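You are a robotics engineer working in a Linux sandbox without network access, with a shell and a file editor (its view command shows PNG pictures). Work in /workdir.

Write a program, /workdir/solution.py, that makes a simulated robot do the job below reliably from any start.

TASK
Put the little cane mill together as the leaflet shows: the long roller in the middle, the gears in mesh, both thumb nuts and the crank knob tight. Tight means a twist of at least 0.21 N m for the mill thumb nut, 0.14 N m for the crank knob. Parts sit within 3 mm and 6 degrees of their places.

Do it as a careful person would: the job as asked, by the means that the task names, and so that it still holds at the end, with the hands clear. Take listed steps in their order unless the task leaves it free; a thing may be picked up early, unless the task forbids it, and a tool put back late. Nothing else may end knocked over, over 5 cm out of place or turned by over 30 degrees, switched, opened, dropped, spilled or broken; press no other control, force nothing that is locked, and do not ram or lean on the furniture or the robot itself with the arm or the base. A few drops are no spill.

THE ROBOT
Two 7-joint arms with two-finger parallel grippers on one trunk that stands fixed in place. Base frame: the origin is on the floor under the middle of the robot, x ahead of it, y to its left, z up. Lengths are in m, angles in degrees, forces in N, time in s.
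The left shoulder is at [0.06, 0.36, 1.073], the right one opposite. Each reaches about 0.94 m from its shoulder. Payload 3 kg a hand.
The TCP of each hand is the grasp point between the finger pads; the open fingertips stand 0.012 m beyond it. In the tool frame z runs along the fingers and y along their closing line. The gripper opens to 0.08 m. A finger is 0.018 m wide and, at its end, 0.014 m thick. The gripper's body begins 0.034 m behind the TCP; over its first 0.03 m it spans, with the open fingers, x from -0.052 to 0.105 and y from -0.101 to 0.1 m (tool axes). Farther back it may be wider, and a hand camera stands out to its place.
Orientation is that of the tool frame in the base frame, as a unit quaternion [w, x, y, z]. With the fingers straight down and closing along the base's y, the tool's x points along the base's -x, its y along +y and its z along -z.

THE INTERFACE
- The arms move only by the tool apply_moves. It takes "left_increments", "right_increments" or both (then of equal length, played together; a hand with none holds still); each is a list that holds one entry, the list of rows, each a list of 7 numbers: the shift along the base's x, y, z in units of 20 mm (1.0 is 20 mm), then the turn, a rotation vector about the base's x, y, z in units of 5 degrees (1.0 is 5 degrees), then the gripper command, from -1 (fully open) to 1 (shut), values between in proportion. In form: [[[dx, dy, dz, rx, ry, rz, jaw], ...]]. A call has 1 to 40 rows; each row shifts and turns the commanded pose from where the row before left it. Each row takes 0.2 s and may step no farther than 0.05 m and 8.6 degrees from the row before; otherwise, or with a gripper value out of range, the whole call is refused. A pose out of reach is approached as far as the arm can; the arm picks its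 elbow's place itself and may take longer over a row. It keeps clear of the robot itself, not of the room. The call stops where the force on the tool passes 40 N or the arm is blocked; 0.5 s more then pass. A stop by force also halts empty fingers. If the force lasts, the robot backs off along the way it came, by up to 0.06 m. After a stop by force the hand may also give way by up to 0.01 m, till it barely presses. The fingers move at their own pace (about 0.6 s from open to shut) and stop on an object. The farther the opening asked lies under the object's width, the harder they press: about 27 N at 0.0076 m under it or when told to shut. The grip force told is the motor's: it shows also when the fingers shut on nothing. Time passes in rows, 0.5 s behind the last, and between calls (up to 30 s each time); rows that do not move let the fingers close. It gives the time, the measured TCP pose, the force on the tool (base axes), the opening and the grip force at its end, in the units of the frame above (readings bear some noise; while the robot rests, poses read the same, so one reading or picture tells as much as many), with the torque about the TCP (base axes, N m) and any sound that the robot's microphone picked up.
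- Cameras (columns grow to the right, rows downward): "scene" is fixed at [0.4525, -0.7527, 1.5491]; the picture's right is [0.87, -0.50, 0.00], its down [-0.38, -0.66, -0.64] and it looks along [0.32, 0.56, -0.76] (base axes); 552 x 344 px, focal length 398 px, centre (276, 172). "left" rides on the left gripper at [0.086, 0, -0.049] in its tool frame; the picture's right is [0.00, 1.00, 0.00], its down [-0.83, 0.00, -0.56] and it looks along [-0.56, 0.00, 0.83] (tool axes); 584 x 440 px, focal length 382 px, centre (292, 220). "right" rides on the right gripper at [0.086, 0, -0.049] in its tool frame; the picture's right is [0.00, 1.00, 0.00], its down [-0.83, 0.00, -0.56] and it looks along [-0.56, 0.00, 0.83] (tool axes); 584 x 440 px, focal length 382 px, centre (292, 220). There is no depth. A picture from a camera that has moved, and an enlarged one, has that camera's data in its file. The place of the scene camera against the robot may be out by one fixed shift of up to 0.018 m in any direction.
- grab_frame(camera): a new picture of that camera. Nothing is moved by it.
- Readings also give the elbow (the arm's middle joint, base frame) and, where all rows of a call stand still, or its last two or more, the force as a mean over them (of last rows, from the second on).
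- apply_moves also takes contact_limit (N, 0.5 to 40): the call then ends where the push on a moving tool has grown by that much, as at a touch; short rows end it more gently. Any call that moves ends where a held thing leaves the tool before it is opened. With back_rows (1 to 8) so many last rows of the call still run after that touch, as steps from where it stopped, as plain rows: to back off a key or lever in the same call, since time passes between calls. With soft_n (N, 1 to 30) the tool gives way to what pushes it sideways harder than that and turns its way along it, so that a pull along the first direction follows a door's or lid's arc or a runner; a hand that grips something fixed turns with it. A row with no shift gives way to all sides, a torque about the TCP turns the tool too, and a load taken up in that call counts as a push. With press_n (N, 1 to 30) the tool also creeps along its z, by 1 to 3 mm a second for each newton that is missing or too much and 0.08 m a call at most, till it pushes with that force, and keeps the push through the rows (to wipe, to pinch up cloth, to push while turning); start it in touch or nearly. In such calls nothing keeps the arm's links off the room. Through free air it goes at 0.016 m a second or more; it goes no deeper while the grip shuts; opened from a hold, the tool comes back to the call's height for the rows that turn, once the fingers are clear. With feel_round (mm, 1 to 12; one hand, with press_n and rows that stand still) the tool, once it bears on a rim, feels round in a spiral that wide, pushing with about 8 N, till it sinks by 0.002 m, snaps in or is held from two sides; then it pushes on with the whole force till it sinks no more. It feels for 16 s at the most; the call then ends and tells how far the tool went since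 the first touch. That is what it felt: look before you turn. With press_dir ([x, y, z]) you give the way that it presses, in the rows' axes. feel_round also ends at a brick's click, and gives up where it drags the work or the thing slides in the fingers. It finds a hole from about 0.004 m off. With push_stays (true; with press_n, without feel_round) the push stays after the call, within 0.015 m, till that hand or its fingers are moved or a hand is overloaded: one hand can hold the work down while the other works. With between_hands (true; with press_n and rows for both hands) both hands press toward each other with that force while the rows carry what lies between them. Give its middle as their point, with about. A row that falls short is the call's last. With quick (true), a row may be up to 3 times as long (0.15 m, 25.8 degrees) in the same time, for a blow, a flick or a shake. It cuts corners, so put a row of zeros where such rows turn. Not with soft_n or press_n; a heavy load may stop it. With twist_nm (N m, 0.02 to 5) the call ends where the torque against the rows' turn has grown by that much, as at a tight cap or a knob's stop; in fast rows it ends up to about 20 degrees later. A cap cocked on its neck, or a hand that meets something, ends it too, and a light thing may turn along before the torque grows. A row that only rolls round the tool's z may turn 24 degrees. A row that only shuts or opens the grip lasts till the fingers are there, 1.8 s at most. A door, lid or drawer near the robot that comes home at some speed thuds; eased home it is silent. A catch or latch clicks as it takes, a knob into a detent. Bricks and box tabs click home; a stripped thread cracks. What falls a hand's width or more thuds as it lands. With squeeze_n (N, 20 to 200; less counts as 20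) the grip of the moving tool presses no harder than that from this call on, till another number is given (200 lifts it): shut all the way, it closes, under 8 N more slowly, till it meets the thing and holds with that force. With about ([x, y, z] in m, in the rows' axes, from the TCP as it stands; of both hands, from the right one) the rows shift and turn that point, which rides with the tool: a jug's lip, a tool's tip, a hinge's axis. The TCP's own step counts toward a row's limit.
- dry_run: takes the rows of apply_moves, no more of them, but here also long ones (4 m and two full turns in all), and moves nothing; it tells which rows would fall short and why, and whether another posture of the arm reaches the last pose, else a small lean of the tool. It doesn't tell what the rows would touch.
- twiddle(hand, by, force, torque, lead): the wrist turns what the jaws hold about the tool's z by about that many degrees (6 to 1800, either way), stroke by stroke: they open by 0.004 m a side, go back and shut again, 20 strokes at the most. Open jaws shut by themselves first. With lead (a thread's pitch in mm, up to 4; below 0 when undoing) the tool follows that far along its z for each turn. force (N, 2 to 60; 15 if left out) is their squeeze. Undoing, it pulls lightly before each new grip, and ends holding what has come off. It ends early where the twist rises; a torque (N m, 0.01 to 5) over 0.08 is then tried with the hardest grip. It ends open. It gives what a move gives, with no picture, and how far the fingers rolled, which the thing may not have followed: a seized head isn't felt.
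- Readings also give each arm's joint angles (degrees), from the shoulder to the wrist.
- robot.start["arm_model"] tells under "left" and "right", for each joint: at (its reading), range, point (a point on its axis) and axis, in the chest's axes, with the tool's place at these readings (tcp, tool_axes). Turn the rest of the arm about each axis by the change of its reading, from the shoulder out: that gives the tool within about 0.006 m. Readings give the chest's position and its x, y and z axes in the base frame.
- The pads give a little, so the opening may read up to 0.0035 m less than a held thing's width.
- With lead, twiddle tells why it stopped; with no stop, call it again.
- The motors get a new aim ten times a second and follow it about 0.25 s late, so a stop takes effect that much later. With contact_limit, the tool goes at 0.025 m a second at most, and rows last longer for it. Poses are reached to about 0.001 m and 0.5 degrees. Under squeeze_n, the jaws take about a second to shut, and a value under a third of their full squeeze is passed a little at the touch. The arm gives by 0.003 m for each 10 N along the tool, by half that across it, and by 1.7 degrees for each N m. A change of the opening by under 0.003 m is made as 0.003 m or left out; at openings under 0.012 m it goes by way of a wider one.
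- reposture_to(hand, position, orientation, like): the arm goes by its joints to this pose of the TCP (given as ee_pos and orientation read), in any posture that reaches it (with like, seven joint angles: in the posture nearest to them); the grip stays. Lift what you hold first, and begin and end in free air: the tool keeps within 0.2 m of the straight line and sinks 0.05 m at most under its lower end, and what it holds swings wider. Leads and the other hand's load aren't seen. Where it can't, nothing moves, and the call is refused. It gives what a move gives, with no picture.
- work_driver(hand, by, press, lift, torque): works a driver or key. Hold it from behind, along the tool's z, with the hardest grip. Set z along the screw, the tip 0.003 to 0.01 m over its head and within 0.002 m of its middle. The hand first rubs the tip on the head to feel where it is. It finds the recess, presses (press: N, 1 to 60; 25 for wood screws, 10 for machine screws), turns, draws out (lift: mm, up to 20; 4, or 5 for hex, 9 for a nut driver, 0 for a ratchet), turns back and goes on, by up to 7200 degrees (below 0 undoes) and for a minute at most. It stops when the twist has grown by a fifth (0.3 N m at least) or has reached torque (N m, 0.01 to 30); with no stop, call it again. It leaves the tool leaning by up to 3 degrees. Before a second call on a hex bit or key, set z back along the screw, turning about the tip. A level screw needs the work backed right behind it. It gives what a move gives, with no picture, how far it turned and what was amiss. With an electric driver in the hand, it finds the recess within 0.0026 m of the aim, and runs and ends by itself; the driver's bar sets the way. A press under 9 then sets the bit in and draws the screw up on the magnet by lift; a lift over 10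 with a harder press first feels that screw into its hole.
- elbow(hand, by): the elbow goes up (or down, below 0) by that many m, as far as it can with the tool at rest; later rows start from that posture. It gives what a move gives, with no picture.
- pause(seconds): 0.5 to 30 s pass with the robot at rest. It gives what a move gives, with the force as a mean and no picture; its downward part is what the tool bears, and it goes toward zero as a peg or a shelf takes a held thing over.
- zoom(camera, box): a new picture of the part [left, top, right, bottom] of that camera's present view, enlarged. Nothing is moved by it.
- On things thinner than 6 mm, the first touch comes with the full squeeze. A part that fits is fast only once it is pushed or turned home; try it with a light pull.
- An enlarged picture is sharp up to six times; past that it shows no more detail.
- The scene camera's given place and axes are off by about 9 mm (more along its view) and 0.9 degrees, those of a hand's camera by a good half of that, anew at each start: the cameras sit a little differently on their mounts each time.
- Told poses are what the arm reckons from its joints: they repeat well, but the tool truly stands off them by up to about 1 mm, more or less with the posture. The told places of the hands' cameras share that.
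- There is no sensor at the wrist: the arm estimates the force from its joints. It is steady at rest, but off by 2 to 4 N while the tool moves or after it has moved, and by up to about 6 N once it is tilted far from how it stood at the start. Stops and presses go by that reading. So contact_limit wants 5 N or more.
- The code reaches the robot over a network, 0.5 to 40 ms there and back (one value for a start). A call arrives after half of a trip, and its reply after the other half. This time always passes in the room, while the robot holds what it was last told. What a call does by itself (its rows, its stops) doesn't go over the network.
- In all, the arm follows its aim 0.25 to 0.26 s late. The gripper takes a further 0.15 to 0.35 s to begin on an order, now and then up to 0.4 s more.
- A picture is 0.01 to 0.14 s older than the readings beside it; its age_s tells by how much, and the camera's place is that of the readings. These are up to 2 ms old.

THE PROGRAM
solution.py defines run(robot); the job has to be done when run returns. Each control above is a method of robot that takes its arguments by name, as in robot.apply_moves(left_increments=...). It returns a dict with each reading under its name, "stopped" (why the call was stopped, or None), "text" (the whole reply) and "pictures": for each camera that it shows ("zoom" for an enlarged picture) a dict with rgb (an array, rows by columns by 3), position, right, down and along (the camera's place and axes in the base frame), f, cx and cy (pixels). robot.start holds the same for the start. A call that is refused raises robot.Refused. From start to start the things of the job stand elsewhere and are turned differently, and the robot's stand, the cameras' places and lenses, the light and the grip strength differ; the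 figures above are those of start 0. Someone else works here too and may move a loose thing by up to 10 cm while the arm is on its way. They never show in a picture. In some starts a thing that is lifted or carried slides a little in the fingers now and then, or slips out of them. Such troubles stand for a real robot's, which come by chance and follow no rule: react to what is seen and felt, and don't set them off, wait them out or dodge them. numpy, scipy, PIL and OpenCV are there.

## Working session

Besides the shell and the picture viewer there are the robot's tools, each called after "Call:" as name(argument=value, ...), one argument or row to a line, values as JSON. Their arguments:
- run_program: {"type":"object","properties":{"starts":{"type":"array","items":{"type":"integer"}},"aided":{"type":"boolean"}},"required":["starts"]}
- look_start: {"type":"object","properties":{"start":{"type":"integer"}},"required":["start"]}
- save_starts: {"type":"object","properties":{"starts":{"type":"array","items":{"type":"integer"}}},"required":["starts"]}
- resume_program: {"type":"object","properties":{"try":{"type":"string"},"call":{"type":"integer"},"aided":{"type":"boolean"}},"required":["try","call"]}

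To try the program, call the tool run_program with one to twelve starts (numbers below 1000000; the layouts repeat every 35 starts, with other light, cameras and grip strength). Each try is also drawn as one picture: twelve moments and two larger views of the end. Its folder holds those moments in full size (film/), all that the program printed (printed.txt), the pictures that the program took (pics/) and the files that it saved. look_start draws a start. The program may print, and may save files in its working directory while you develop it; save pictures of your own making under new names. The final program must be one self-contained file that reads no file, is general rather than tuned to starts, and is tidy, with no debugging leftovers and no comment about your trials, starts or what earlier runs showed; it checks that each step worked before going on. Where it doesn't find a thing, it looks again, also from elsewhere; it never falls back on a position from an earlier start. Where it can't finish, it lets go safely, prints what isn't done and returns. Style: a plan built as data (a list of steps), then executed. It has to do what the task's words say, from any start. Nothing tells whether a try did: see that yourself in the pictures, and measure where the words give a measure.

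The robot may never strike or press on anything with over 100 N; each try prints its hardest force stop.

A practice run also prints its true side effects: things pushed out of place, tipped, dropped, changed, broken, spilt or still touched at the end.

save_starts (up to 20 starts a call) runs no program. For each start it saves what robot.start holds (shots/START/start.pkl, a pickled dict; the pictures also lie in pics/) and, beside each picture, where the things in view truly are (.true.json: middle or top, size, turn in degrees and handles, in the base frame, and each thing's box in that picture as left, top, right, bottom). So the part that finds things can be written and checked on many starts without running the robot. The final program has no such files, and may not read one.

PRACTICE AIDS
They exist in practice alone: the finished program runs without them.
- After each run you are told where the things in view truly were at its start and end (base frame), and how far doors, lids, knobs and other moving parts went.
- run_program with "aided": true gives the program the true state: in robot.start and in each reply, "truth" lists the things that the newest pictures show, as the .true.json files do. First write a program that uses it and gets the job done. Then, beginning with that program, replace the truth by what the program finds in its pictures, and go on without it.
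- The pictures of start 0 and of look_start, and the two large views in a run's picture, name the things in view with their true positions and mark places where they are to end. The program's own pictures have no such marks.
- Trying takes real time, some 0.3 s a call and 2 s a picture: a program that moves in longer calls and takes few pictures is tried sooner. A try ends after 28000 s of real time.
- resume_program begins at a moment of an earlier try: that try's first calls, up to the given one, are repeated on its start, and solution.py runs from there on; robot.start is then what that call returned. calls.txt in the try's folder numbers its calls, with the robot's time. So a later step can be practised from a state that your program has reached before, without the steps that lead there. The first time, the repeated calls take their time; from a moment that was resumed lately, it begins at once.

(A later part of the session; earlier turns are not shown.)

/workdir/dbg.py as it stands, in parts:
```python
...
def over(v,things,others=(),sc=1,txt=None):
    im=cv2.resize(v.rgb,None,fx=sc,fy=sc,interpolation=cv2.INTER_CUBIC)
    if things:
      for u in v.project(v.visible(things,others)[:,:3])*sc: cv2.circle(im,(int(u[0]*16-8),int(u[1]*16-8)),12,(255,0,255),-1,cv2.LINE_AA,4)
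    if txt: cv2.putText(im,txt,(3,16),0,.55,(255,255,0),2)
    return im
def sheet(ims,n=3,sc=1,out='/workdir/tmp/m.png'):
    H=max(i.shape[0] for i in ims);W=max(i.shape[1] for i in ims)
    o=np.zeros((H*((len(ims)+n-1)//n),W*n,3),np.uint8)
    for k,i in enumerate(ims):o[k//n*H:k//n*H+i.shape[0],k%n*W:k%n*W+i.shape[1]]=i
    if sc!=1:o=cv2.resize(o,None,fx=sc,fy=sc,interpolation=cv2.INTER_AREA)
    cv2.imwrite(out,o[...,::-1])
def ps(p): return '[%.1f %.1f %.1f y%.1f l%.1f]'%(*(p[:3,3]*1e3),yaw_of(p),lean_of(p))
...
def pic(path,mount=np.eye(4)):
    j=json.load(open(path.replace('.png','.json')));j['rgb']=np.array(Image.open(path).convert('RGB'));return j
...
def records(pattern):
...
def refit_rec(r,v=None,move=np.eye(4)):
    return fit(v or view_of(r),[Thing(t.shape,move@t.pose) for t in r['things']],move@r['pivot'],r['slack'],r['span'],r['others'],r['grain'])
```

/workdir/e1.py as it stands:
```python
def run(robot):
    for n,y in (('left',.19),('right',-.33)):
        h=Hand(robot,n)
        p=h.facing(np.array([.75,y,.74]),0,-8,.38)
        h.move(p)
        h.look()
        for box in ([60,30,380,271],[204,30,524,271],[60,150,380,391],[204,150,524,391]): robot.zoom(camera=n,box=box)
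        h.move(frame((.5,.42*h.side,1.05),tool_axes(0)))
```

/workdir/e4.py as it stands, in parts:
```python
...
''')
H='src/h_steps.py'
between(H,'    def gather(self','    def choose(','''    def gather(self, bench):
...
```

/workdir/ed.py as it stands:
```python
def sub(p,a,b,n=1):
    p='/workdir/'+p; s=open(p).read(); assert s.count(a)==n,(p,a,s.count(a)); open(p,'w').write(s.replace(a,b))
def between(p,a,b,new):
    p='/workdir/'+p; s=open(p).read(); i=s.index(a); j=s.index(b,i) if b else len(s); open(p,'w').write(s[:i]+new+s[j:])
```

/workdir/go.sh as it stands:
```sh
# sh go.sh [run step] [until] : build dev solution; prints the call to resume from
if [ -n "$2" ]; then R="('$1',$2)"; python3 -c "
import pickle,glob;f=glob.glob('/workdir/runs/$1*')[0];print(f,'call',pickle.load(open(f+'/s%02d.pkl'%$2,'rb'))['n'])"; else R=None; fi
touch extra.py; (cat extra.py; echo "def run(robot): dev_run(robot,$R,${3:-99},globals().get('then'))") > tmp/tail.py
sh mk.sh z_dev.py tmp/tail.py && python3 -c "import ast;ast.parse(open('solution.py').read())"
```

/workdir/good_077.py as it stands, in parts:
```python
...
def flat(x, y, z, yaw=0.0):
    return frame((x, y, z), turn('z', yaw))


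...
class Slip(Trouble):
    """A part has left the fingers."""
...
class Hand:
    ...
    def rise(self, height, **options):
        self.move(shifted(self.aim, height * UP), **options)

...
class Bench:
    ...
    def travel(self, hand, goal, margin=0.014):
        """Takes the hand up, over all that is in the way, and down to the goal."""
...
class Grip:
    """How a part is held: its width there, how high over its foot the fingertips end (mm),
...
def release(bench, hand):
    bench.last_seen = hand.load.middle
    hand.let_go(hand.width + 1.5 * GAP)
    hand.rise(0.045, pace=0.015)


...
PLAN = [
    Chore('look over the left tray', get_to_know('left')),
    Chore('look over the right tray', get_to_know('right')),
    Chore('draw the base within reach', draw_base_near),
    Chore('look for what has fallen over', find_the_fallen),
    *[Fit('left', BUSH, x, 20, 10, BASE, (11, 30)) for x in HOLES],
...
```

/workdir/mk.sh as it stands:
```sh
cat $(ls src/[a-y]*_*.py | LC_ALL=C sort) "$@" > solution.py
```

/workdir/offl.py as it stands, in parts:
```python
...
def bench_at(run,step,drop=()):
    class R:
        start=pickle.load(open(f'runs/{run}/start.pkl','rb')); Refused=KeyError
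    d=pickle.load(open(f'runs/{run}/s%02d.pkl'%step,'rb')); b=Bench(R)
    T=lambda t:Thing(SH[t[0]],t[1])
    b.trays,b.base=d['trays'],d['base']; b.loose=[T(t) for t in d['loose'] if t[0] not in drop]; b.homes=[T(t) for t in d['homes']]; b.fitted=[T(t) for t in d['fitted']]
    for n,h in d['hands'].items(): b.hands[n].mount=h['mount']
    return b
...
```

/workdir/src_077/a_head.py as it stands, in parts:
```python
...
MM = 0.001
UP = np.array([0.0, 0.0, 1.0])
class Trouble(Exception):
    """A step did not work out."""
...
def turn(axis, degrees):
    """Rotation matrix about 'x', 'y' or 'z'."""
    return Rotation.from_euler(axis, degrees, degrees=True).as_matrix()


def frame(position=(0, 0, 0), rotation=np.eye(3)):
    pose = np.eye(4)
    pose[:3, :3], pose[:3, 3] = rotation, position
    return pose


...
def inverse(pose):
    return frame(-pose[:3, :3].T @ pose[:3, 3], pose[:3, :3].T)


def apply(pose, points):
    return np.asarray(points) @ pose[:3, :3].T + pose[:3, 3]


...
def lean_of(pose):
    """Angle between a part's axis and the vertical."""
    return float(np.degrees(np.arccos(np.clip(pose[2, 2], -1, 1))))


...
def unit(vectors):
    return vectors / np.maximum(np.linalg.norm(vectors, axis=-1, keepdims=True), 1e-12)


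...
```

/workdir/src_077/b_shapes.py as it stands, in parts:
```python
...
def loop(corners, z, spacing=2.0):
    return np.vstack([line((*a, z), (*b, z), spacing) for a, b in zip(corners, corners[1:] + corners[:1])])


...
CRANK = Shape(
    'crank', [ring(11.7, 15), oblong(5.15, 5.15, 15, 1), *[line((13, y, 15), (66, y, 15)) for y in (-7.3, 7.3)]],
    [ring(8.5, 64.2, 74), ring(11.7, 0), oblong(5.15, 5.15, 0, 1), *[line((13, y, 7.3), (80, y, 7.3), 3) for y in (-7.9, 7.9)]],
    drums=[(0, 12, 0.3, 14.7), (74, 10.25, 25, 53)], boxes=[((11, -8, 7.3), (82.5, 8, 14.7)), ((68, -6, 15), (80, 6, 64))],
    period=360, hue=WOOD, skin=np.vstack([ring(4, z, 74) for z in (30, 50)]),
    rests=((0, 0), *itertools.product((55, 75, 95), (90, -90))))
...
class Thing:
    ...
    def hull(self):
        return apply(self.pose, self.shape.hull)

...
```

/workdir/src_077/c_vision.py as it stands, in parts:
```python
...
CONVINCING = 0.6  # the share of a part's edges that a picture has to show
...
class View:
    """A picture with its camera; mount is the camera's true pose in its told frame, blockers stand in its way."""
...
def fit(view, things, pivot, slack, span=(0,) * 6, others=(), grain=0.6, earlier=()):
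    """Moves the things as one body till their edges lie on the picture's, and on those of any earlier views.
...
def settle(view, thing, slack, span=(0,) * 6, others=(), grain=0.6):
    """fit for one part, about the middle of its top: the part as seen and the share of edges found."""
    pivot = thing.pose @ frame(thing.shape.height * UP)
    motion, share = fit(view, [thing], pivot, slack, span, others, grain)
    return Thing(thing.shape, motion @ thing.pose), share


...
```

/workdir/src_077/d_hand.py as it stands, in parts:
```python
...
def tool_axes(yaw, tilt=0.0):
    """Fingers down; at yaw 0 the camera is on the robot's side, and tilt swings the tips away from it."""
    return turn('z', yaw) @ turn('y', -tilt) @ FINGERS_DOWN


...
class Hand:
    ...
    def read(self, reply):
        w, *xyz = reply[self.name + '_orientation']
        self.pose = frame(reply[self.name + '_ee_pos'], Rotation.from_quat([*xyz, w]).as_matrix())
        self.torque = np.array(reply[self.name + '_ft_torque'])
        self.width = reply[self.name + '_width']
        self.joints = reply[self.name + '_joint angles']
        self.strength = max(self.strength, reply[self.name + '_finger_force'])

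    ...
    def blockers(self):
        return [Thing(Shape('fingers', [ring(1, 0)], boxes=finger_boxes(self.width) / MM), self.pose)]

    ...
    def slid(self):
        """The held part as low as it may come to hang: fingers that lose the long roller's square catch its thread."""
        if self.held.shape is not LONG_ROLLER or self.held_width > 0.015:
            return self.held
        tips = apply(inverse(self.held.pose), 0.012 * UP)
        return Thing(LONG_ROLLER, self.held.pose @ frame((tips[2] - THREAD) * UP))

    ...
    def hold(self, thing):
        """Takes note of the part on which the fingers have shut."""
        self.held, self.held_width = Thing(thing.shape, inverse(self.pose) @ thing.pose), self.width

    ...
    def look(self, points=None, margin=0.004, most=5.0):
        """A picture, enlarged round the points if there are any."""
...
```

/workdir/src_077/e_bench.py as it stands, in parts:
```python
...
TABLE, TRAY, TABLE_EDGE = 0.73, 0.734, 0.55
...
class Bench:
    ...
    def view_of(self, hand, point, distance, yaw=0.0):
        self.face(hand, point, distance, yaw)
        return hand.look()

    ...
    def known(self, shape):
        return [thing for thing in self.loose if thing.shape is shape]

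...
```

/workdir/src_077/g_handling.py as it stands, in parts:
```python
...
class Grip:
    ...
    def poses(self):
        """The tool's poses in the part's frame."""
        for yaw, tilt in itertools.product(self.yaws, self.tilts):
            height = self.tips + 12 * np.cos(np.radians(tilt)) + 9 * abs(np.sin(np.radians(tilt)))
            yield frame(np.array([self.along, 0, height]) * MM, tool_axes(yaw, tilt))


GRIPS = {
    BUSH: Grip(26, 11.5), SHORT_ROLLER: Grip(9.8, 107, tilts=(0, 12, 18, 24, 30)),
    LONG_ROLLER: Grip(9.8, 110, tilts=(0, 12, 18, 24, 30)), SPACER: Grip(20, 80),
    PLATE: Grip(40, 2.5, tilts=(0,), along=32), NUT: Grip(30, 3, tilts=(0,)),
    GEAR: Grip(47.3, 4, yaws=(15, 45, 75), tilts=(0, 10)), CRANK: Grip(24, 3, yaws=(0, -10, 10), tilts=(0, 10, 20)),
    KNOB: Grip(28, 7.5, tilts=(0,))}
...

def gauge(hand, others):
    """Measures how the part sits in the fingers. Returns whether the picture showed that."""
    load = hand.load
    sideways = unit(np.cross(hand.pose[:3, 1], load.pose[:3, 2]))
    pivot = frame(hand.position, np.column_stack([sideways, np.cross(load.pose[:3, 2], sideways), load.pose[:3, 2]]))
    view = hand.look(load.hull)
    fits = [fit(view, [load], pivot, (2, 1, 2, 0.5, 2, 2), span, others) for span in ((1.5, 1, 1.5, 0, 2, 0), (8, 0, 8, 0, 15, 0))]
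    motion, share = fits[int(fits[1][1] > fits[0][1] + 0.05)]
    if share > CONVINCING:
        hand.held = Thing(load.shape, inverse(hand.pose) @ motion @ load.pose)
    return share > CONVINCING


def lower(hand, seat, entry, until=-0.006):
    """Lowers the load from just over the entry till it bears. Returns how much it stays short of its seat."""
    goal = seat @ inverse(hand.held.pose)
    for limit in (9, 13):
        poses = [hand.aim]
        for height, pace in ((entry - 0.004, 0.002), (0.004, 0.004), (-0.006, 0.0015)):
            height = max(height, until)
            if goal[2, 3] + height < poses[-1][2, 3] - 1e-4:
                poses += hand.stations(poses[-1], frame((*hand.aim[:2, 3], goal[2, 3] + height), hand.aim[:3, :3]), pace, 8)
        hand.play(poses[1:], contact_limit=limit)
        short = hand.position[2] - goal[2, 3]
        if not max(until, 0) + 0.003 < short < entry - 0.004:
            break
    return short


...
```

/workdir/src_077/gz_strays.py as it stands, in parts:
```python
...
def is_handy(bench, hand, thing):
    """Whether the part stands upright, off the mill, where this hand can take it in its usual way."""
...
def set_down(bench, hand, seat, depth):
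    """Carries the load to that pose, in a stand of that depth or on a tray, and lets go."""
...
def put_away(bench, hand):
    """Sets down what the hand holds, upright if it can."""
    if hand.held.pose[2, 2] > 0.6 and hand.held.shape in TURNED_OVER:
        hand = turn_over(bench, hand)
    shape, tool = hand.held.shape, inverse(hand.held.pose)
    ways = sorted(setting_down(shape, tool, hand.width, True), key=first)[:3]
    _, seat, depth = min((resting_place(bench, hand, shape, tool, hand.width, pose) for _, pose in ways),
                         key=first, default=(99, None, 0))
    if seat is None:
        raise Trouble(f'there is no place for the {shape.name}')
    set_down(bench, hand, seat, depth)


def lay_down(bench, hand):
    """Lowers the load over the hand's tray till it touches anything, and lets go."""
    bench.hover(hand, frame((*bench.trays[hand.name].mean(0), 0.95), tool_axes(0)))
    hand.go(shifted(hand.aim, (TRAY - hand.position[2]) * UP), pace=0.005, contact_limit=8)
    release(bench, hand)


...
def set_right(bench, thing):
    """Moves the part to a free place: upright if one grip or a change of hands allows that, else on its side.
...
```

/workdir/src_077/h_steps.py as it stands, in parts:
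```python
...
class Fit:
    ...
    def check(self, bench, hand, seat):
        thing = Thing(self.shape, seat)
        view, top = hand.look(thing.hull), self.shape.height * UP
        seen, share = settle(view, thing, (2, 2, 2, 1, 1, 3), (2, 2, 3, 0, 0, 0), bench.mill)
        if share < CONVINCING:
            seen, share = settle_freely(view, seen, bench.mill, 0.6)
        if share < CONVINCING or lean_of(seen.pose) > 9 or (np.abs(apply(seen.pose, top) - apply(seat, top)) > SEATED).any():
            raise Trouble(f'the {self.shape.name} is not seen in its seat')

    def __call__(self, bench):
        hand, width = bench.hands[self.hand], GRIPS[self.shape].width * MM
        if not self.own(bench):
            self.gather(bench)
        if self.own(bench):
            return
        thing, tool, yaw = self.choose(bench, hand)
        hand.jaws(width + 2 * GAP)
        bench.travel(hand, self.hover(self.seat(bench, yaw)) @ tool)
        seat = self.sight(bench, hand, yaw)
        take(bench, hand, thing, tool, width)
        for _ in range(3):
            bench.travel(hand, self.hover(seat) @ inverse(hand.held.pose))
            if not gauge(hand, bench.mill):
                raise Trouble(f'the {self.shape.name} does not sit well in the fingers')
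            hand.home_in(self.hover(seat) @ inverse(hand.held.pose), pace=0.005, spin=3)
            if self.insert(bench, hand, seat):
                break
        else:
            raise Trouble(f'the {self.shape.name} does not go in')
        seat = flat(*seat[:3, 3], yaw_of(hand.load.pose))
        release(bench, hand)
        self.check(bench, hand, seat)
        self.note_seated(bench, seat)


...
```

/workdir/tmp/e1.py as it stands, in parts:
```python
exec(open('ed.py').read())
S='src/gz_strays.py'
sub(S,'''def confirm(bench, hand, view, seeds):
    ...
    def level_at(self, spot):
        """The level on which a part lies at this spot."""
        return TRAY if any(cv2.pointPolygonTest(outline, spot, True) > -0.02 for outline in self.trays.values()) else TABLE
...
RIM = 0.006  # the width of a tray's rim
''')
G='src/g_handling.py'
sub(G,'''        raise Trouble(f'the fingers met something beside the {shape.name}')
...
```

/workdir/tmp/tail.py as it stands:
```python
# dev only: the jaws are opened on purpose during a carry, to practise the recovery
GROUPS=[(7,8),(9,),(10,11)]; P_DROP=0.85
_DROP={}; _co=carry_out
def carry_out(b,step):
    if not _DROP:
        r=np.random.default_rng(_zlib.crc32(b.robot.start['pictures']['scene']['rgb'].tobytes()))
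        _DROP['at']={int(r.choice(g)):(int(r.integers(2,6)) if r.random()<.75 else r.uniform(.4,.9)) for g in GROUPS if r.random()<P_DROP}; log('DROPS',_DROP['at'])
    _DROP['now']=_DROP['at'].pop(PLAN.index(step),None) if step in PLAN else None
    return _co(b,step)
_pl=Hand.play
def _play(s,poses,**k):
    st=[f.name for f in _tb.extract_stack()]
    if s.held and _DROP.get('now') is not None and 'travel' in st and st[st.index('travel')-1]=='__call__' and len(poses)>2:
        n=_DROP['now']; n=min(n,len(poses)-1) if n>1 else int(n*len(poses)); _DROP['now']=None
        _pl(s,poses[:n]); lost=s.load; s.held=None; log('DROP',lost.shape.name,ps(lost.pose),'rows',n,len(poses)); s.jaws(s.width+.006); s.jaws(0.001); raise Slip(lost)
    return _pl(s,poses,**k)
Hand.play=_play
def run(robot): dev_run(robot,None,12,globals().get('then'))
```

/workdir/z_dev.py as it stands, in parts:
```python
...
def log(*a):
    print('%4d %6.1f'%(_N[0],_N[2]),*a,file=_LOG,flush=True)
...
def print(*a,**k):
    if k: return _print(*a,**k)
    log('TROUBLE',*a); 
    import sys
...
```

```bash
cd /workdir && cat >> tmp/e1.py <<'E'
between(G,'def gauge(','def lower(','''def gauge(hand, others):
    """Measures how the part sits in the fingers. Returns whether the picture showed that.

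    It may have slid or swung there, and if it is held off its middle it may have sagged a long way.
    """
    load = hand.load
    sideways = unit(np.cross(hand.pose[:3, 1], load.pose[:3, 2]))
    pivot = frame(hand.position, np.column_stack([sideways, np.cross(load.pose[:3, 2], sideways), load.pose[:3, 2]]))
    lever = np.cross(UP, load.middle - hand.position) @ pivot[:3, 1]
    near, wide = (1.5, 1, 1.5, 0, 2, 0), (8, 0, 8, 0, 15, 0)
    view, best, pose = hand.look(load.hull), -1.0, load.pose
    for sag, span in [(0, near), (0, wide)] + [(np.copysign(25, lever), wide)] * int(abs(lever) > 0.02):
        seed = Thing(load.shape, pivot @ frame(rotation=turn('y', sag)) @ inverse(pivot) @ load.pose)
        motion, share = fit(view, [seed], pivot, (2, 1, 2, 0.5, 2, 2), span, others)
        if share > best + 0.05 and not (sag and best > 0.7):
            best, pose = share, motion @ seed.pose
    if best > CONVINCING:
        hand.held = Thing(load.shape, inverse(hand.pose) @ pose)
    return best > CONVINCING


''')
H='src/h_steps.py'
sub(H,"if not gauge(hand, bench.mill):","if not gauge(hand, bench.mill) or lean_of(hand.load.pose) > 15:")
sub(H,"""        seen, share = settle(view, thing, (2, 2, 2, 1, 1, 3), (2, 2, 3, 0, 0, 0), bench.mill)
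""","""        seen, share = settle(view, thing, (2, 2, 2, 1, 1, 3), (2, 2, 3, 0, 0, 12 * (self.shape is CRANK)), bench.mill)
""")
E
python3 tmp/e1.py && cat > tmp/t3.py <<'E'
exec(open('offl.py').read())
# rim direction
b=bench_at('074_start5089',23)
o=b.trays['right']; e=loop(list(o/MM),TRAY/MM+6,6); q=e[:,:3]+RIM*np.cross(UP,e[:,3:])
print('inset',np.percentile([cv2.pointPolygonTest(o,p[:2],True) for p in q],[0,50,100])*1e3, b.level_at((np.float64(.75),np.float64(-.35))),b.level_at((np.float64(.9),np.float64(.0))))
# gauge on recorded pictures
lens=frame((0.086,0,-0.049),np.array([[0,1,0],[-.8290,0,-.5592],[-.5592,0,.8290]]).T)
ims=[]
for run,n,yaws in (('077_start78','1000',(0,-10,10)),('077_start85','1248',(0,)),('077_start89','1111',(0,)),('077_start81','1217',(0,))):
  for yaw in yaws:
    v=View(pic('runs/%s/pics/%s_zoom.png'%(run,n))); tool=v.told@inverse(lens)
    h=b.hands['right']; h.pose=tool; h.width=.023; v.blockers=h.blockers; h.look=lambda *a,**k:v
    h.held=Thing(CRANK,inverse(frame(np.array([0,0,15])*MM,tool_axes(yaw,0))))
    ok=gauge(h,[]); print(run,yaw,ok,ps(h.load.pose),np.degrees(np.arcsin(h.load.pose[2,0])).round(),h.held.pose[:3,3]*1e3); ims.append(over(v,[h.load]))
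# dev records
for r in records('060_start53'):
    if r['who'][-1]=='gauge' and r['things'][0].shape is CRANK and r['span'][4]==15:
        v=view_of(r); h.pose=v.blockers[0].pose; h.look=lambda *a,**k:v; h.held=Thing(CRANK,inverse(h.pose)@r['things'][0].pose)
        ok=gauge(h,r['others']); print(53,ok,ps(h.load.pose)); ims.append(over(v,[h.load]))
sheet(ims,3,.7)
E
python3 tmp/t3.py
```

```text
inset [5.5 6.  6. ] 0.734 0.73
077_start78 0 True [673.9 -102.8 904.3 y45.0 l36.2] -36.0 [14.05  0.35 22.46]
077_start78 -10 True [673.0 -103.7 905.4 y56.3 l36.2] -35.0 [15.27  0.37 21.38]
077_start78 10 True [674.1 -102.6 904.0 y34.2 l36.2] -36.0 [13.72  0.37 22.71]
077_start85 0 True [667.4 -52.3 914.5 y1.1 l29.6] -30.0 [ 7.11  0.17 13.81]
077_start89 0 True [674.1 -69.0 907.8 y52.0 l31.9] -32.0 [ 5.91  0.08 18.19]
077_start81 0 False [674.8 -17.0 914.8 y63.3 l0.5] 0.0 [ 0.  0. 15.]
53 True [679.6 -14.7 910.9 y57.6 l28.0]
53 True [677.6 -15.6 908.9 y57.8 l32.0]
53 True [682.7 -14.5 913.8 y150.1 l1.0]
```

View /workdir/tmp/m.png

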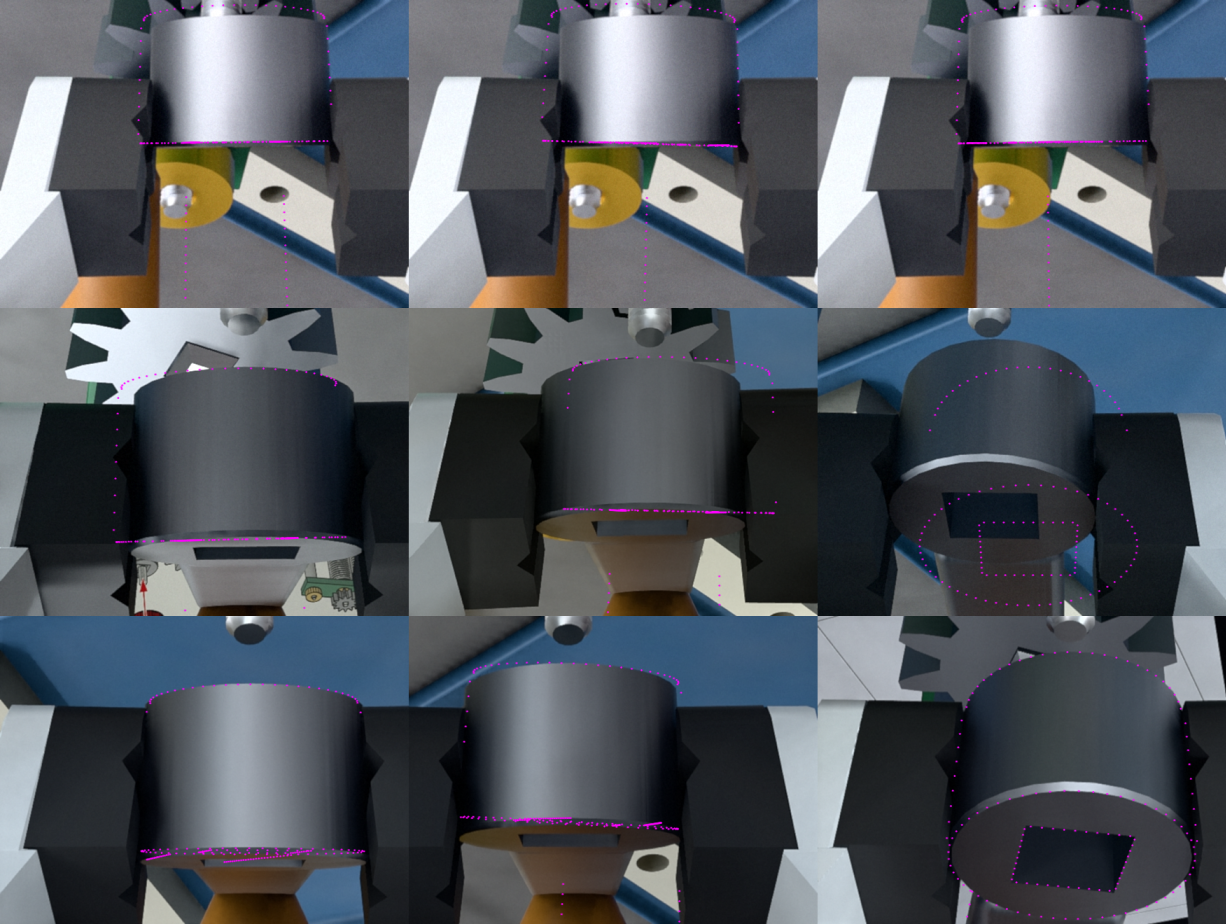

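```bash
cd /workdir && cat > tmp/e2.py <<'E'
exec(open('ed.py').read())
old=open('src_077/g_handling.py').read(); g=old[old.index('def gauge('):old.index('def lower(')]
between('src/g_handling.py','def gauge(','def lower(',g)
sub('src/d_hand.py','''        """The held part as low as it may come to hang: fingers that lose the long roller's square catch its thread."""
''','''        """The held part as low as it may come to hang.

        The crank can sag about the closing line, and fingers that lose the long roller's square catch its thread.
        """
        if self.held.shape is CRANK:
            lever = np.cross(UP, self.load.middle - self.position) @ self.pose[:3, 1]
            return Thing(CRANK, frame(rotation=turn('y', np.copysign(40, lever))) @ self.held.pose)
''')
sub('src/h_steps.py',"""        seen, share = settle(view, thing, (2, 2, 2, 1, 1, 3), (2, 2, 3, 0, 0, 12 * (self.shape is CRANK)), bench.mill)
""","""        play = 12 if self.shape is CRANK else 0
        seen, share = settle(view, thing, (2, 2, 2, 1, 1, 3), (2, 2, 3, 0, 0, play), bench.mill)
""")
sub('src/gz_strays.py','''    if seat is None:
        raise Trouble(f'there is no place for the {shape.name}')
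    set_down(bench, hand, seat, depth)
''','''    if seat is None:
        lay_down(bench, hand)
    else:
        set_down(bench, hand, seat, depth)
''')
E
python3 tmp/e2.py && cat > tmp/t4.py <<'E'
exec(open('offl.py').read())
for r in records('074*'):
    if r['who'][-1]=='check' and r['things'][0].shape is CRANK:
        v=view_of(r); r['span']=(2,2,3,0,0,12); m,s=refit_rec(r,v); print(r['run'],'%.2f -> %.2f'%(r['share'],s),ps(r['things'][0].pose),ps(m@r['things'][0].pose))
b=bench_at('074_start5089',23); h=b.hands['right']
c=b.known(CRANK)[0]; h.pose=c.pose@next(GRIPS[CRANK].poses()); h.hold(c); print(apply(h.pose,h.slid.hull)[:,2].min()-c.hull[:,2].min()); h.held=None
# crank by the rim, as in 78
o=b.trays['right']; R=cv2.minAreaRect(o); print(R)
near=o[np.abs(o[:,1]-o[:,1].mean())<.13][:,0].min()
for dx in (0.032,0.037,0.045):
  for yaw in (-90,90):
    b=bench_at('074_start5089',23,drop=('crank',)); y=R[0][1]
    xs=np.arange(.55,.7,.001); x0=xs[[cv2.pointPolygonTest(o,(x,y),False)>0 for x in xs]][0]
    t=Thing(CRANK,frame((x0+dx,y-0.03*np.sign(yaw),TRAY+.001),turn('z',yaw)@turn('y',5))); b.loose.append(t)
    hd=is_handy(b,b.hands['right'],t); print(dx,yaw,hd)
    if not hd: print(set_right(b,t),is_handy(b,b.hands['right'],b.known(CRANK)[0]))
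E
python3 tmp/t4.py
```

```text
074_start5006 0.75 -> 0.74 [682.1 -45.5 871.1 y-19.7 l0.0] [681.8 -44.7 871.6 y-20.3 l3.7]
074_start5009 0.78 -> 0.78 [675.8 -48.6 873.5 y-7.4 l0.0] [676.9 -48.7 872.4 y-7.4 l2.9]
074_start5020 0.84 -> 0.84 [678.6 -57.8 870.6 y-3.2 l0.0] [678.6 -57.1 872.1 y-2.9 l4.4]
074_start5030 0.81 -> 0.81 [664.2 -130.1 872.3 y-37.7 l0.0] [664.4 -129.5 873.3 y-37.3 l4.0]
074_start5037 0.84 -> 0.85 [675.7 -53.6 871.5 y-5.0 l0.0] [675.4 -53.6 872.3 y-5.1 l3.7]
074_start5046 0.77 -> 0.77 [676.3 44.7 870.5 y52.8 l0.0] [676.1 45.2 871.3 y52.8 l2.9]
074_start5061 0.70 -> 0.86 [678.5 66.7 871.3 y42.7 l0.0] [678.1 66.5 872.4 y42.4 l4.2]
074_start5072 0.83 -> 0.84 [674.4 -50.4 871.7 y-0.4 l0.0] [674.5 -49.9 872.5 y-0.5 l4.2]
074_start5082 0.77 -> 0.76 [676.7 -61.4 870.5 y-5.9 l0.0] [676.3 -61.2 870.7 y-6.4 l4.1]
074_start5089 0.44 -> 0.76 [678.3 -49.9 871.5 y46.0 l0.0] [678.6 -50.5 874.6 y55.3 l1.8]
074_start71 0.74 -> 0.71 [680.7 -48.0 870.8 y66.4 l0.0] [679.8 -48.7 872.3 y66.8 l3.1]
-0.044228520011227124
((0.7736989855766296, -0.37991389632225037), (0.2798541486263275, 0.3405820429325104), 89.13960266113281)
0.032 -90 False
 take 0 right [636.0 -349.9 735.0 y-90.0 l5.0] tilt 5
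 set [812.0 -278.1 733.2 y-91.1 l0.0] 0.008
True True
0.032 90 False
 take 0 right [636.0 -409.9 735.0 y90.0 l5.0] tilt 5
 set [658.0 -411.4 733.7 y90.0 l0.0] 0.0
True True
0.037 -90 False
 take 0 right [641.0 -349.9 735.0 y-90.0 l5.0] tilt 5
 set [812.0 -278.1 733.2 y-91.1 l0.0] 0.008
True True
0.037 90 False
 take 0 right [641.0 -409.9 735.0 y90.0 l5.0] tilt 5
 set [658.0 -411.4 733.7 y90.0 l0.0] 0.0
True True
0.045 -90 True
0.045 90 True
```

```bash
cd /workdir && cat > extra.py <<'E'
PLAN[:]=[s for s in PLAN if not isinstance(s,Tighten)]
_take=take; _K=[0]
def take(bench,hand,thing,tool,width,swivel=0):
    if thing.shape is not CRANK or abs(width-.024)>1e-4 or _K[0]>1: return _take(bench,hand,thing,tool,width,swivel)
    _K[0]+=1; rng=np.random.default_rng(int(abs(bench.base[1,3])*1e7))
    if _K[0]==1:
        log('HOOK sag')
        _take(bench,hand,thing,next(Grip(24,1.5,tilts=(24,)).poses()),width)
        hand.rise(0.05); hand.held=Thing(CRANK,inverse(next(Grip(24,4).poses())))
        return
    _take(bench,hand,thing,tool,width)
    o=bench.trays['right']; y=cv2.minAreaRect(o)[0][1]+0.045; xs=np.arange(.55,.7,.001)
    x0=xs[[cv2.pointPolygonTest(o,(x,y),False)>0 for x in xs]][0]
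    seat=flat(x0+rng.uniform(.024,.038),y+.04,TRAY+.012,-90+rng.uniform(-3,10)); log('HOOK rim',ps(seat))
    bench.travel(hand,seat@inverse(hand.held.pose)); t=hand.load; release(bench,hand); raise Slip(t)
E
sh go.sh
```

```text
(no output)
```

Call:
run_program(
  starts=[78,82,85,89,53,45,24],
)

```text
start 78: the program ran to its end; ended at 1138 s after 823 calls; force stops 0; side effects: none; picture: runs/078_start78/film.png
truly, at the start (base frame, m): cane mill base middle [0.784, -0.095, 0.799], turned -90.0 degrees; mill bush middle [0.777, 0.281, 0.743], turned -88.0 degrees; mill bush middle [0.717, 0.279, 0.743], turned -88.0 degrees; short mill roller middle [0.857, 0.283, 0.797], turned -88.0 degrees; mill gear middle [0.647, 0.276, 0.741], turned -88.0 degrees; mill bush middle [0.808, 0.199, 0.743], turned -109.0 degrees; mill bush middle [0.771, 0.241, 0.743], turned 2.0 degrees; long mill roller middle [0.862, 0.113, 0.81], turned -88.0 degrees; mill gear middle [0.65, 0.191, 0.741], turned -88.0 degrees; mill bush middle [0.783, 0.111, 0.743], turned -88.0 degrees; mill bush middle [0.723, 0.109, 0.743], turned -88.0 degrees; short mill roller middle [0.86, 0.198, 0.797], turned -88.0 degrees; mill gear middle [0.653, 0.106, 0.741], turned -88.0 degrees; mill spacer middle [0.867, -0.415, 0.78], turned -90.0 degrees; mill spacer middle [0.867, -0.475, 0.78], turned -90.0 degrees; mill top plate middle [0.74, -0.37, 0.747], turned -90.0 degrees
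truly, at the end (base frame, m): cane mill base middle [0.678, -0.086, 0.799], turned -143.0 degrees; mill bush middle [0.717, -0.066, 0.849], turned -124.0 degrees; short mill roller middle [0.649, -0.118, 0.813], turned -129.0 degrees; mill gear middle [0.682, -0.092, 0.865], turned -52.0 degrees; mill bush middle [0.683, -0.092, 0.849], turned 7.0 degrees; long mill roller middle [0.682, -0.092, 0.826], turned -142.0 degrees; mill gear middle [0.649, -0.119, 0.865], turned -38.0 degrees; short mill roller middle [0.717, -0.066, 0.813], turned -129.0 degrees; mill gear middle [0.717, -0.066, 0.865], turned -40.0 degrees; mill spacer middle [0.603, -0.153, 0.794], turned -66.0 degrees; mill spacer middle [0.763, -0.033, 0.794], turned -80.0 degrees; mill top plate middle [0.683, -0.092, 0.845], turned 37.0 degrees; mill crank middle [0.658, -0.061, 0.902], turned 128.0 degrees; mill thumb nut middle [0.763, -0.033, 0.864], turned -69.0 degrees; mill thumb nut middle [0.603, -0.153, 0.864], turned -68.0 degrees; crank knob middle [0.682, -0.091, 0.902], turned -53.0 degrees

start 82: the program ran to its end; ended at 1335 s after 912 calls; force stops 0; side effects: none; picture: runs/078_start82/film.png
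truly, at the start (base frame, m): cane mill base middle [0.771, 0.011, 0.799], turned -91.0 degrees; mill bush middle [0.77, 0.391, 0.743], turned -86.0 degrees; mill bush middle [0.711, 0.387, 0.743], turned -86.0 degrees; short mill roller middle [0.85, 0.396, 0.797], turned -86.0 degrees; mill gear middle [0.641, 0.382, 0.741], turned -86.0 degrees; mill bush middle [0.792, 0.337, 0.743], turned 104.0 degrees; mill bush middle [0.716, 0.302, 0.743], turned -86.0 degrees; long mill roller middle [0.861, 0.226, 0.81], turned -86.0 degrees; mill gear middle [0.646, 0.298, 0.741], turned -86.0 degrees; mill bush middle [0.781, 0.221, 0.743], turned -86.0 degrees; mill bush middle [0.721, 0.217, 0.743], turned -86.0 degrees; short mill roller middle [0.856, 0.311, 0.797], turned -86.0 degrees; mill gear middle [0.652, 0.213, 0.741], turned -86.0 degrees; mill spacer middle [0.848, -0.353, 0.78], turned -98.0 degrees; mill spacer middle [0.84, -0.412, 0.78], turned -98.0 degrees; mill top plate middle [0.728, -0.29, 0.747], turned -98.0 degrees
truly, at the end (base frame, m): cane mill base middle [0.714, 0.019, 0.799], turned -61.0 degrees; short mill roller middle [0.741, -0.014, 0.813], turned -106.0 degrees; mill gear middle [0.721, 0.023, 0.865], turned -152.0 degrees; long mill roller middle [0.721, 0.023, 0.826], turned -62.0 degrees; mill gear middle [0.741, -0.015, 0.865], turned -106.0 degrees; mill bush middle [0.701, 0.06, 0.849], turned -88.0 degrees; mill bush middle [0.721, 0.023, 0.849], turned -104.0 degrees; short mill roller middle [0.701, 0.06, 0.813], turned -107.0 degrees; mill gear middle [0.701, 0.06, 0.865], turned -108.0 degrees; mill spacer middle [0.674, 0.111, 0.794], turned -100.0 degrees; mill top plate middle [0.721, 0.023, 0.845], turned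 -61.0 degrees; mill crank middle [0.756, 0.041, 0.902], turned 28.0 degrees; mill thumb nut middle [0.77, -0.065, 0.864], turned -83.0 degrees; mill thumb nut middle [0.674, 0.111, 0.864], turned -62.0 degrees; crank knob middle [0.721, 0.023, 0.902], turned -71.0 degrees; mill gear tray middle [0.743, -0.292, 0.743], turned -98.0 degrees

start 85: the program ran to its end; ended at 1051 s after 787 calls; force stops 0; side effects: none; picture: runs/078_start85/film.png
truly, at the start (base frame, m): cane mill base middle [0.755, -0.129, 0.799], turned 176.0 degrees; mill bush middle [0.779, 0.255, 0.743], turned -91.0 degrees; mill bush middle [0.719, 0.256, 0.743], turned -91.0 degrees; short mill roller middle [0.859, 0.255, 0.797], turned -91.0 degrees; mill gear middle [0.649, 0.256, 0.741], turned -91.0 degrees; mill bush middle [0.79, 0.196, 0.743], turned -16.0 degrees; mill bush middle [0.806, 0.136, 0.743], turned 122.0 degrees; long mill roller middle [0.858, 0.085, 0.81], turned -91.0 degrees; mill gear middle [0.648, 0.171, 0.741], turned -91.0 degrees; mill bush middle [0.798, 0.087, 0.743], turned 66.0 degrees; mill bush middle [0.718, 0.086, 0.743], turned -91.0 degrees; short mill roller middle [0.858, 0.17, 0.797], turned -91.0 degrees; mill gear middle [0.648, 0.086, 0.741], turned -91.0 degrees; mill spacer middle [0.857, -0.475, 0.78], turned -92.0 degrees; mill spacer middle [0.855, -0.535, 0.78], turned -92.0 degrees; mill top plate middle [0.732, -0.425, 0.747], turned -92.0 degrees
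truly, at the end (base frame, m): cane mill base middle [0.675, -0.05, 0.799], turned 178.0 degrees; short mill roller middle [0.717, -0.059, 0.813], turned -138.0 degrees; mill gear middle [0.717, -0.059, 0.865], turned -138.0 degrees; mill bush middle [0.676, -0.058, 0.849], turned 104.0 degrees; long mill roller middle [0.675, -0.058, 0.826], turned 177.0 degrees; mill gear middle [0.676, -0.058, 0.865], turned -90.0 degrees; mill bush middle [0.633, -0.058, 0.849], turned 92.0 degrees; short mill roller middle [0.632, -0.058, 0.813], turned -138.0 degrees; mill gear middle [0.632, -0.058, 0.865], turned -43.0 degrees; mill spacer middle [0.574, -0.056, 0.794], turned -47.0 degrees; mill spacer middle [0.774, -0.061, 0.794], turned -47.0 degrees; mill top plate middle [0.675, -0.058, 0.845], turned -1.0 degrees; mill crank middle [0.715, -0.06, 0.902], turned -3.0 degrees; mill thumb nut middle [0.775, -0.061, 0.864], turned -65.0 degrees; mill thumb nut middle [0.575, -0.055, 0.864], turned -65.0 degrees; crank knob middle [0.676, -0.059, 0.902], turned -50.0 degrees

start 89: the program ran to its end; ended at 1159 s after 833 calls; force stops 1, the hardest at 40 N; side effects: none; picture: runs/078_start89/film.png
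truly, at the start (base frame, m): cane mill base middle [0.824, -0.087, 0.799], turned 72.0 degrees; mill bush middle [0.78, 0.285, 0.743], turned -90.0 degrees; mill bush middle [0.72, 0.285, 0.743], turned -90.0 degrees; short mill roller middle [0.86, 0.285, 0.797], turned -90.0 degrees; mill gear middle [0.65, 0.285, 0.741], turned -90.0 degrees; mill bush middle [0.771, 0.181, 0.743], turned 95.0 degrees; mill bush middle [0.72, 0.2, 0.743], turned -90.0 degrees; long mill roller middle [0.86, 0.115, 0.81], turned -90.0 degrees; mill gear middle [0.65, 0.2, 0.741], turned -90.0 degrees; mill bush middle [0.78, 0.115, 0.743], turned -90.0 degrees; mill bush middle [0.72, 0.115, 0.743], turned -90.0 degrees; short mill roller middle [0.86, 0.2, 0.797], turned -90.0 degrees; mill gear middle [0.65, 0.115, 0.741], turned -90.0 degrees; mill spacer middle [0.864, -0.433, 0.78], turned -92.0 degrees; mill spacer middle [0.862, -0.493, 0.78], turned -92.0 degrees; mill top plate middle [0.739, -0.383, 0.747], turned -92.0 degrees
truly, at the end (base frame, m): cane mill base middle [0.679, -0.091, 0.799], turned 40.0 degrees; short mill roller middle [0.642, -0.111, 0.813], turned -124.0 degrees; mill gear middle [0.642, -0.112, 0.865], turned -34.0 degrees; mill bush middle [0.674, -0.084, 0.849], turned -77.0 degrees; long mill roller middle [0.675, -0.085, 0.826], turned -138.0 degrees; mill gear middle [0.674, -0.084, 0.865], turned -50.0 degrees; mill bush middle [0.706, -0.057, 0.849], turned -148.0 degrees; short mill roller middle [0.706, -0.058, 0.813], turned -122.0 degrees; mill gear middle [0.706, -0.057, 0.865], turned -123.0 degrees; mill spacer middle [0.75, -0.02, 0.794], turned -75.0 degrees; mill spacer middle [0.597, -0.149, 0.794], turned -51.0 degrees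; mill top plate middle [0.674, -0.084, 0.845], turned 40.0 degrees; mill crank middle [0.704, -0.058, 0.902], turned 42.0 degrees; mill thumb nut middle [0.75, -0.02, 0.864], turned -80.0 degrees; mill thumb nut middle [0.597, -0.15, 0.864], turned -69.0 degrees; crank knob middle [0.675, -0.084, 0.902], turned -51.0 degrees

start 53: the program ran to its end; ended at 1944 s after 1254 calls; force stops 1, the hardest at 40 N; side effects: none; picture: runs/078_start53/film.png
truly, at the start (base frame, m): cane mill base middle [0.837, -0.03, 0.799], turned 98.0 degrees; mill bush middle [0.78, 0.335, 0.743], turned -90.0 degrees; mill bush middle [0.72, 0.335, 0.743], turned -90.0 degrees; short mill roller middle [0.86, 0.335, 0.797], turned -90.0 degrees; mill gear middle [0.65, 0.335, 0.741], turned -90.0 degrees; mill bush middle [0.77, 0.286, 0.743], turned -18.0 degrees; mill bush middle [0.707, 0.284, 0.743], turned 173.0 degrees; long mill roller middle [0.86, 0.165, 0.81], turned -90.0 degrees; mill gear middle [0.65, 0.25, 0.741], turned -90.0 degrees; mill bush middle [0.796, 0.16, 0.743], turned -10.0 degrees; mill bush middle [0.72, 0.165, 0.743], turned -90.0 degrees; short mill roller middle [0.86, 0.25, 0.797], turned -90.0 degrees; mill gear middle [0.65, 0.165, 0.741], turned -90.0 degrees; mill spacer middle [0.861, -0.361, 0.78], turned -85.0 degrees; mill spacer middle [0.866, -0.421, 0.78], turned -85.0 degrees; mill top plate middle [0.731, -0.326, 0.747], turned -85.0 degrees
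truly, at the end (base frame, m): cane mill base middle [0.687, -0.008, 0.799], turned 159.0 degrees; mill bush middle [0.644, 0.0, 0.849], turned -107.0 degrees; mill bush middle [0.684, -0.016, 0.849], turned 56.0 degrees; short mill roller middle [0.723, -0.031, 0.813], turned -124.0 degrees; mill gear middle [0.684, -0.016, 0.865], turned -118.0 degrees; long mill roller middle [0.684, -0.016, 0.826], turned 150.0 degrees; mill gear middle [0.723, -0.031, 0.865], turned -121.0 degrees; short mill roller middle [0.644, 0.0, 0.813], turned -125.0 degrees; mill gear middle [0.644, 0.0, 0.865], turned -34.0 degrees; mill spacer middle [0.777, -0.052, 0.794], turned -71.0 degrees; mill spacer middle [0.59, 0.02, 0.794], turned -37.0 degrees; mill top plate middle [0.684, -0.016, 0.845], turned -21.0 degrees; mill crank middle [0.653, -0.333, 0.764], turned 90.0 degrees; mill thumb nut middle [0.59, 0.021, 0.864], turned -65.0 degrees; mill thumb nut middle [0.777, -0.052, 0.864], turned -55.0 degrees; crank knob middle [0.653, -0.418, 0.742], turned -85.0 degrees

start 45: the program ran to its end; ended at 1094 s after 822 calls; force stops 0; side effects: none; picture: runs/078_start45/film.png
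truly, at the start (base frame, m): cane mill base middle [0.805, -0.091, 0.799], turned 11.0 degrees; mill bush middle [0.78, 0.235, 0.743], turned -90.0 degrees; mill bush middle [0.72, 0.235, 0.743], turned -90.0 degrees; short mill roller middle [0.86, 0.235, 0.797], turned -90.0 degrees; mill gear middle [0.65, 0.235, 0.741], turned -90.0 degrees; mill bush middle [0.795, 0.119, 0.743], turned -90.0 degrees; mill bush middle [0.727, 0.109, 0.743], turned 151.0 degrees; long mill roller middle [0.86, 0.065, 0.81], turned -90.0 degrees; mill gear middle [0.65, 0.15, 0.741], turned -90.0 degrees; mill bush middle [0.792, 0.065, 0.743], turned 105.0 degrees; mill bush middle [0.72, 0.065, 0.743], turned -90.0 degrees; short mill roller middle [0.86, 0.15, 0.797], turned -90.0 degrees; mill gear middle [0.65, 0.065, 0.741], turned -90.0 degrees; mill spacer middle [0.877, -0.469, 0.78], turned -85.0 degrees; mill spacer middle [0.882, -0.529, 0.78], turned -85.0 degrees; mill top plate middle [0.747, -0.435, 0.747], turned -85.0 degrees
truly, at the end (base frame, m): cane mill base middle [0.673, -0.085, 0.799], turned 1.0 degrees; mill gear middle [0.672, -0.076, 0.865], turned -88.0 degrees; long mill roller middle [0.672, -0.076, 0.826], turned -178.0 degrees; mill bush middle [0.715, -0.076, 0.849], turned -56.0 degrees; short mill roller middle [0.715, -0.075, 0.813], turned -135.0 degrees; mill gear middle [0.715, -0.076, 0.865], turned -48.0 degrees; mill spacer middle [0.773, -0.075, 0.794], turned -44.0 degrees; mill top plate middle [0.673, -0.076, 0.845], turned 1.0 degrees; mill crank middle [0.671, -0.037, 0.902], turned 92.0 degrees; mill thumb nut middle [0.773, -0.075, 0.864], turned -67.0 degrees; crank knob middle [0.672, -0.075, 0.902], turned -40.0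 degrees; mill gear tray middle [0.761, -0.433, 0.743], turned -85.0 degrees

start 24: the program ran to its end; ended at 1121 s after 798 calls; force stops 0; side effects: none; picture: runs/078_start24/film.png
truly, at the start (base frame, m): cane mill base middle [0.75, -0.086, 0.799], turned -90.0 degrees; mill bush middle [0.769, 0.286, 0.743], turned -87.0 degrees; mill bush middle [0.709, 0.283, 0.743], turned -87.0 degrees; short mill roller middle [0.849, 0.289, 0.797], turned -87.0 degrees; mill gear middle [0.639, 0.279, 0.741], turned -87.0 degrees; mill bush middle [0.774, 0.227, 0.743], turned -71.0 degrees; mill bush middle [0.719, 0.156, 0.743], turned 2.0 degrees; long mill roller middle [0.857, 0.12, 0.81], turned -87.0 degrees; mill gear middle [0.643, 0.194, 0.741], turned -87.0 degrees; mill bush middle [0.774, 0.126, 0.743], turned 37.0 degrees; mill bush middle [0.717, 0.113, 0.743], turned -87.0 degrees; short mill roller middle [0.853, 0.204, 0.797], turned -87.0 degrees; mill gear middle [0.647, 0.109, 0.741], turned -87.0 degrees; mill spacer middle [0.867, -0.415, 0.78], turned -90.0 degrees; mill spacer middle [0.867, -0.475, 0.78], turned -90.0 degrees; mill top plate middle [0.74, -0.37, 0.747], turned -90.0 degrees
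truly, at the end (base frame, m): cane mill base middle [0.678, -0.088, 0.799], turned -129.0 degrees; short mill roller middle [0.658, -0.126, 0.813], turned -143.0 degrees; mill gear middle [0.684, -0.093, 0.865], turned -40.0 degrees; long mill roller middle [0.684, -0.093, 0.826], turned -130.0 degrees; mill gear middle [0.658, -0.125, 0.865], turned -54.0 degrees; short mill roller middle [0.711, -0.061, 0.813], turned -116.0 degrees; mill gear middle [0.711, -0.06, 0.865], turned -25.0 degrees; mill spacer middle [0.747, -0.015, 0.794], turned -54.0 degrees; mill spacer middle [0.621, -0.171, 0.794], turned -64.0 degrees; mill top plate middle [0.685, -0.093, 0.845], turned -129.0 degrees; mill crank middle [0.71, -0.063, 0.902], turned 50.0 degrees; mill thumb nut middle [0.747, -0.015, 0.864], turned -53.0 degrees; mill thumb nut middle [0.622, -0.171, 0.864], turned -67.0 degrees; crank knob middle [0.685, -0.093, 0.902], turned -58.0 degrees; mill gear tray middle [0.755, -0.37, 0.743], turned -90.0 degrees
```

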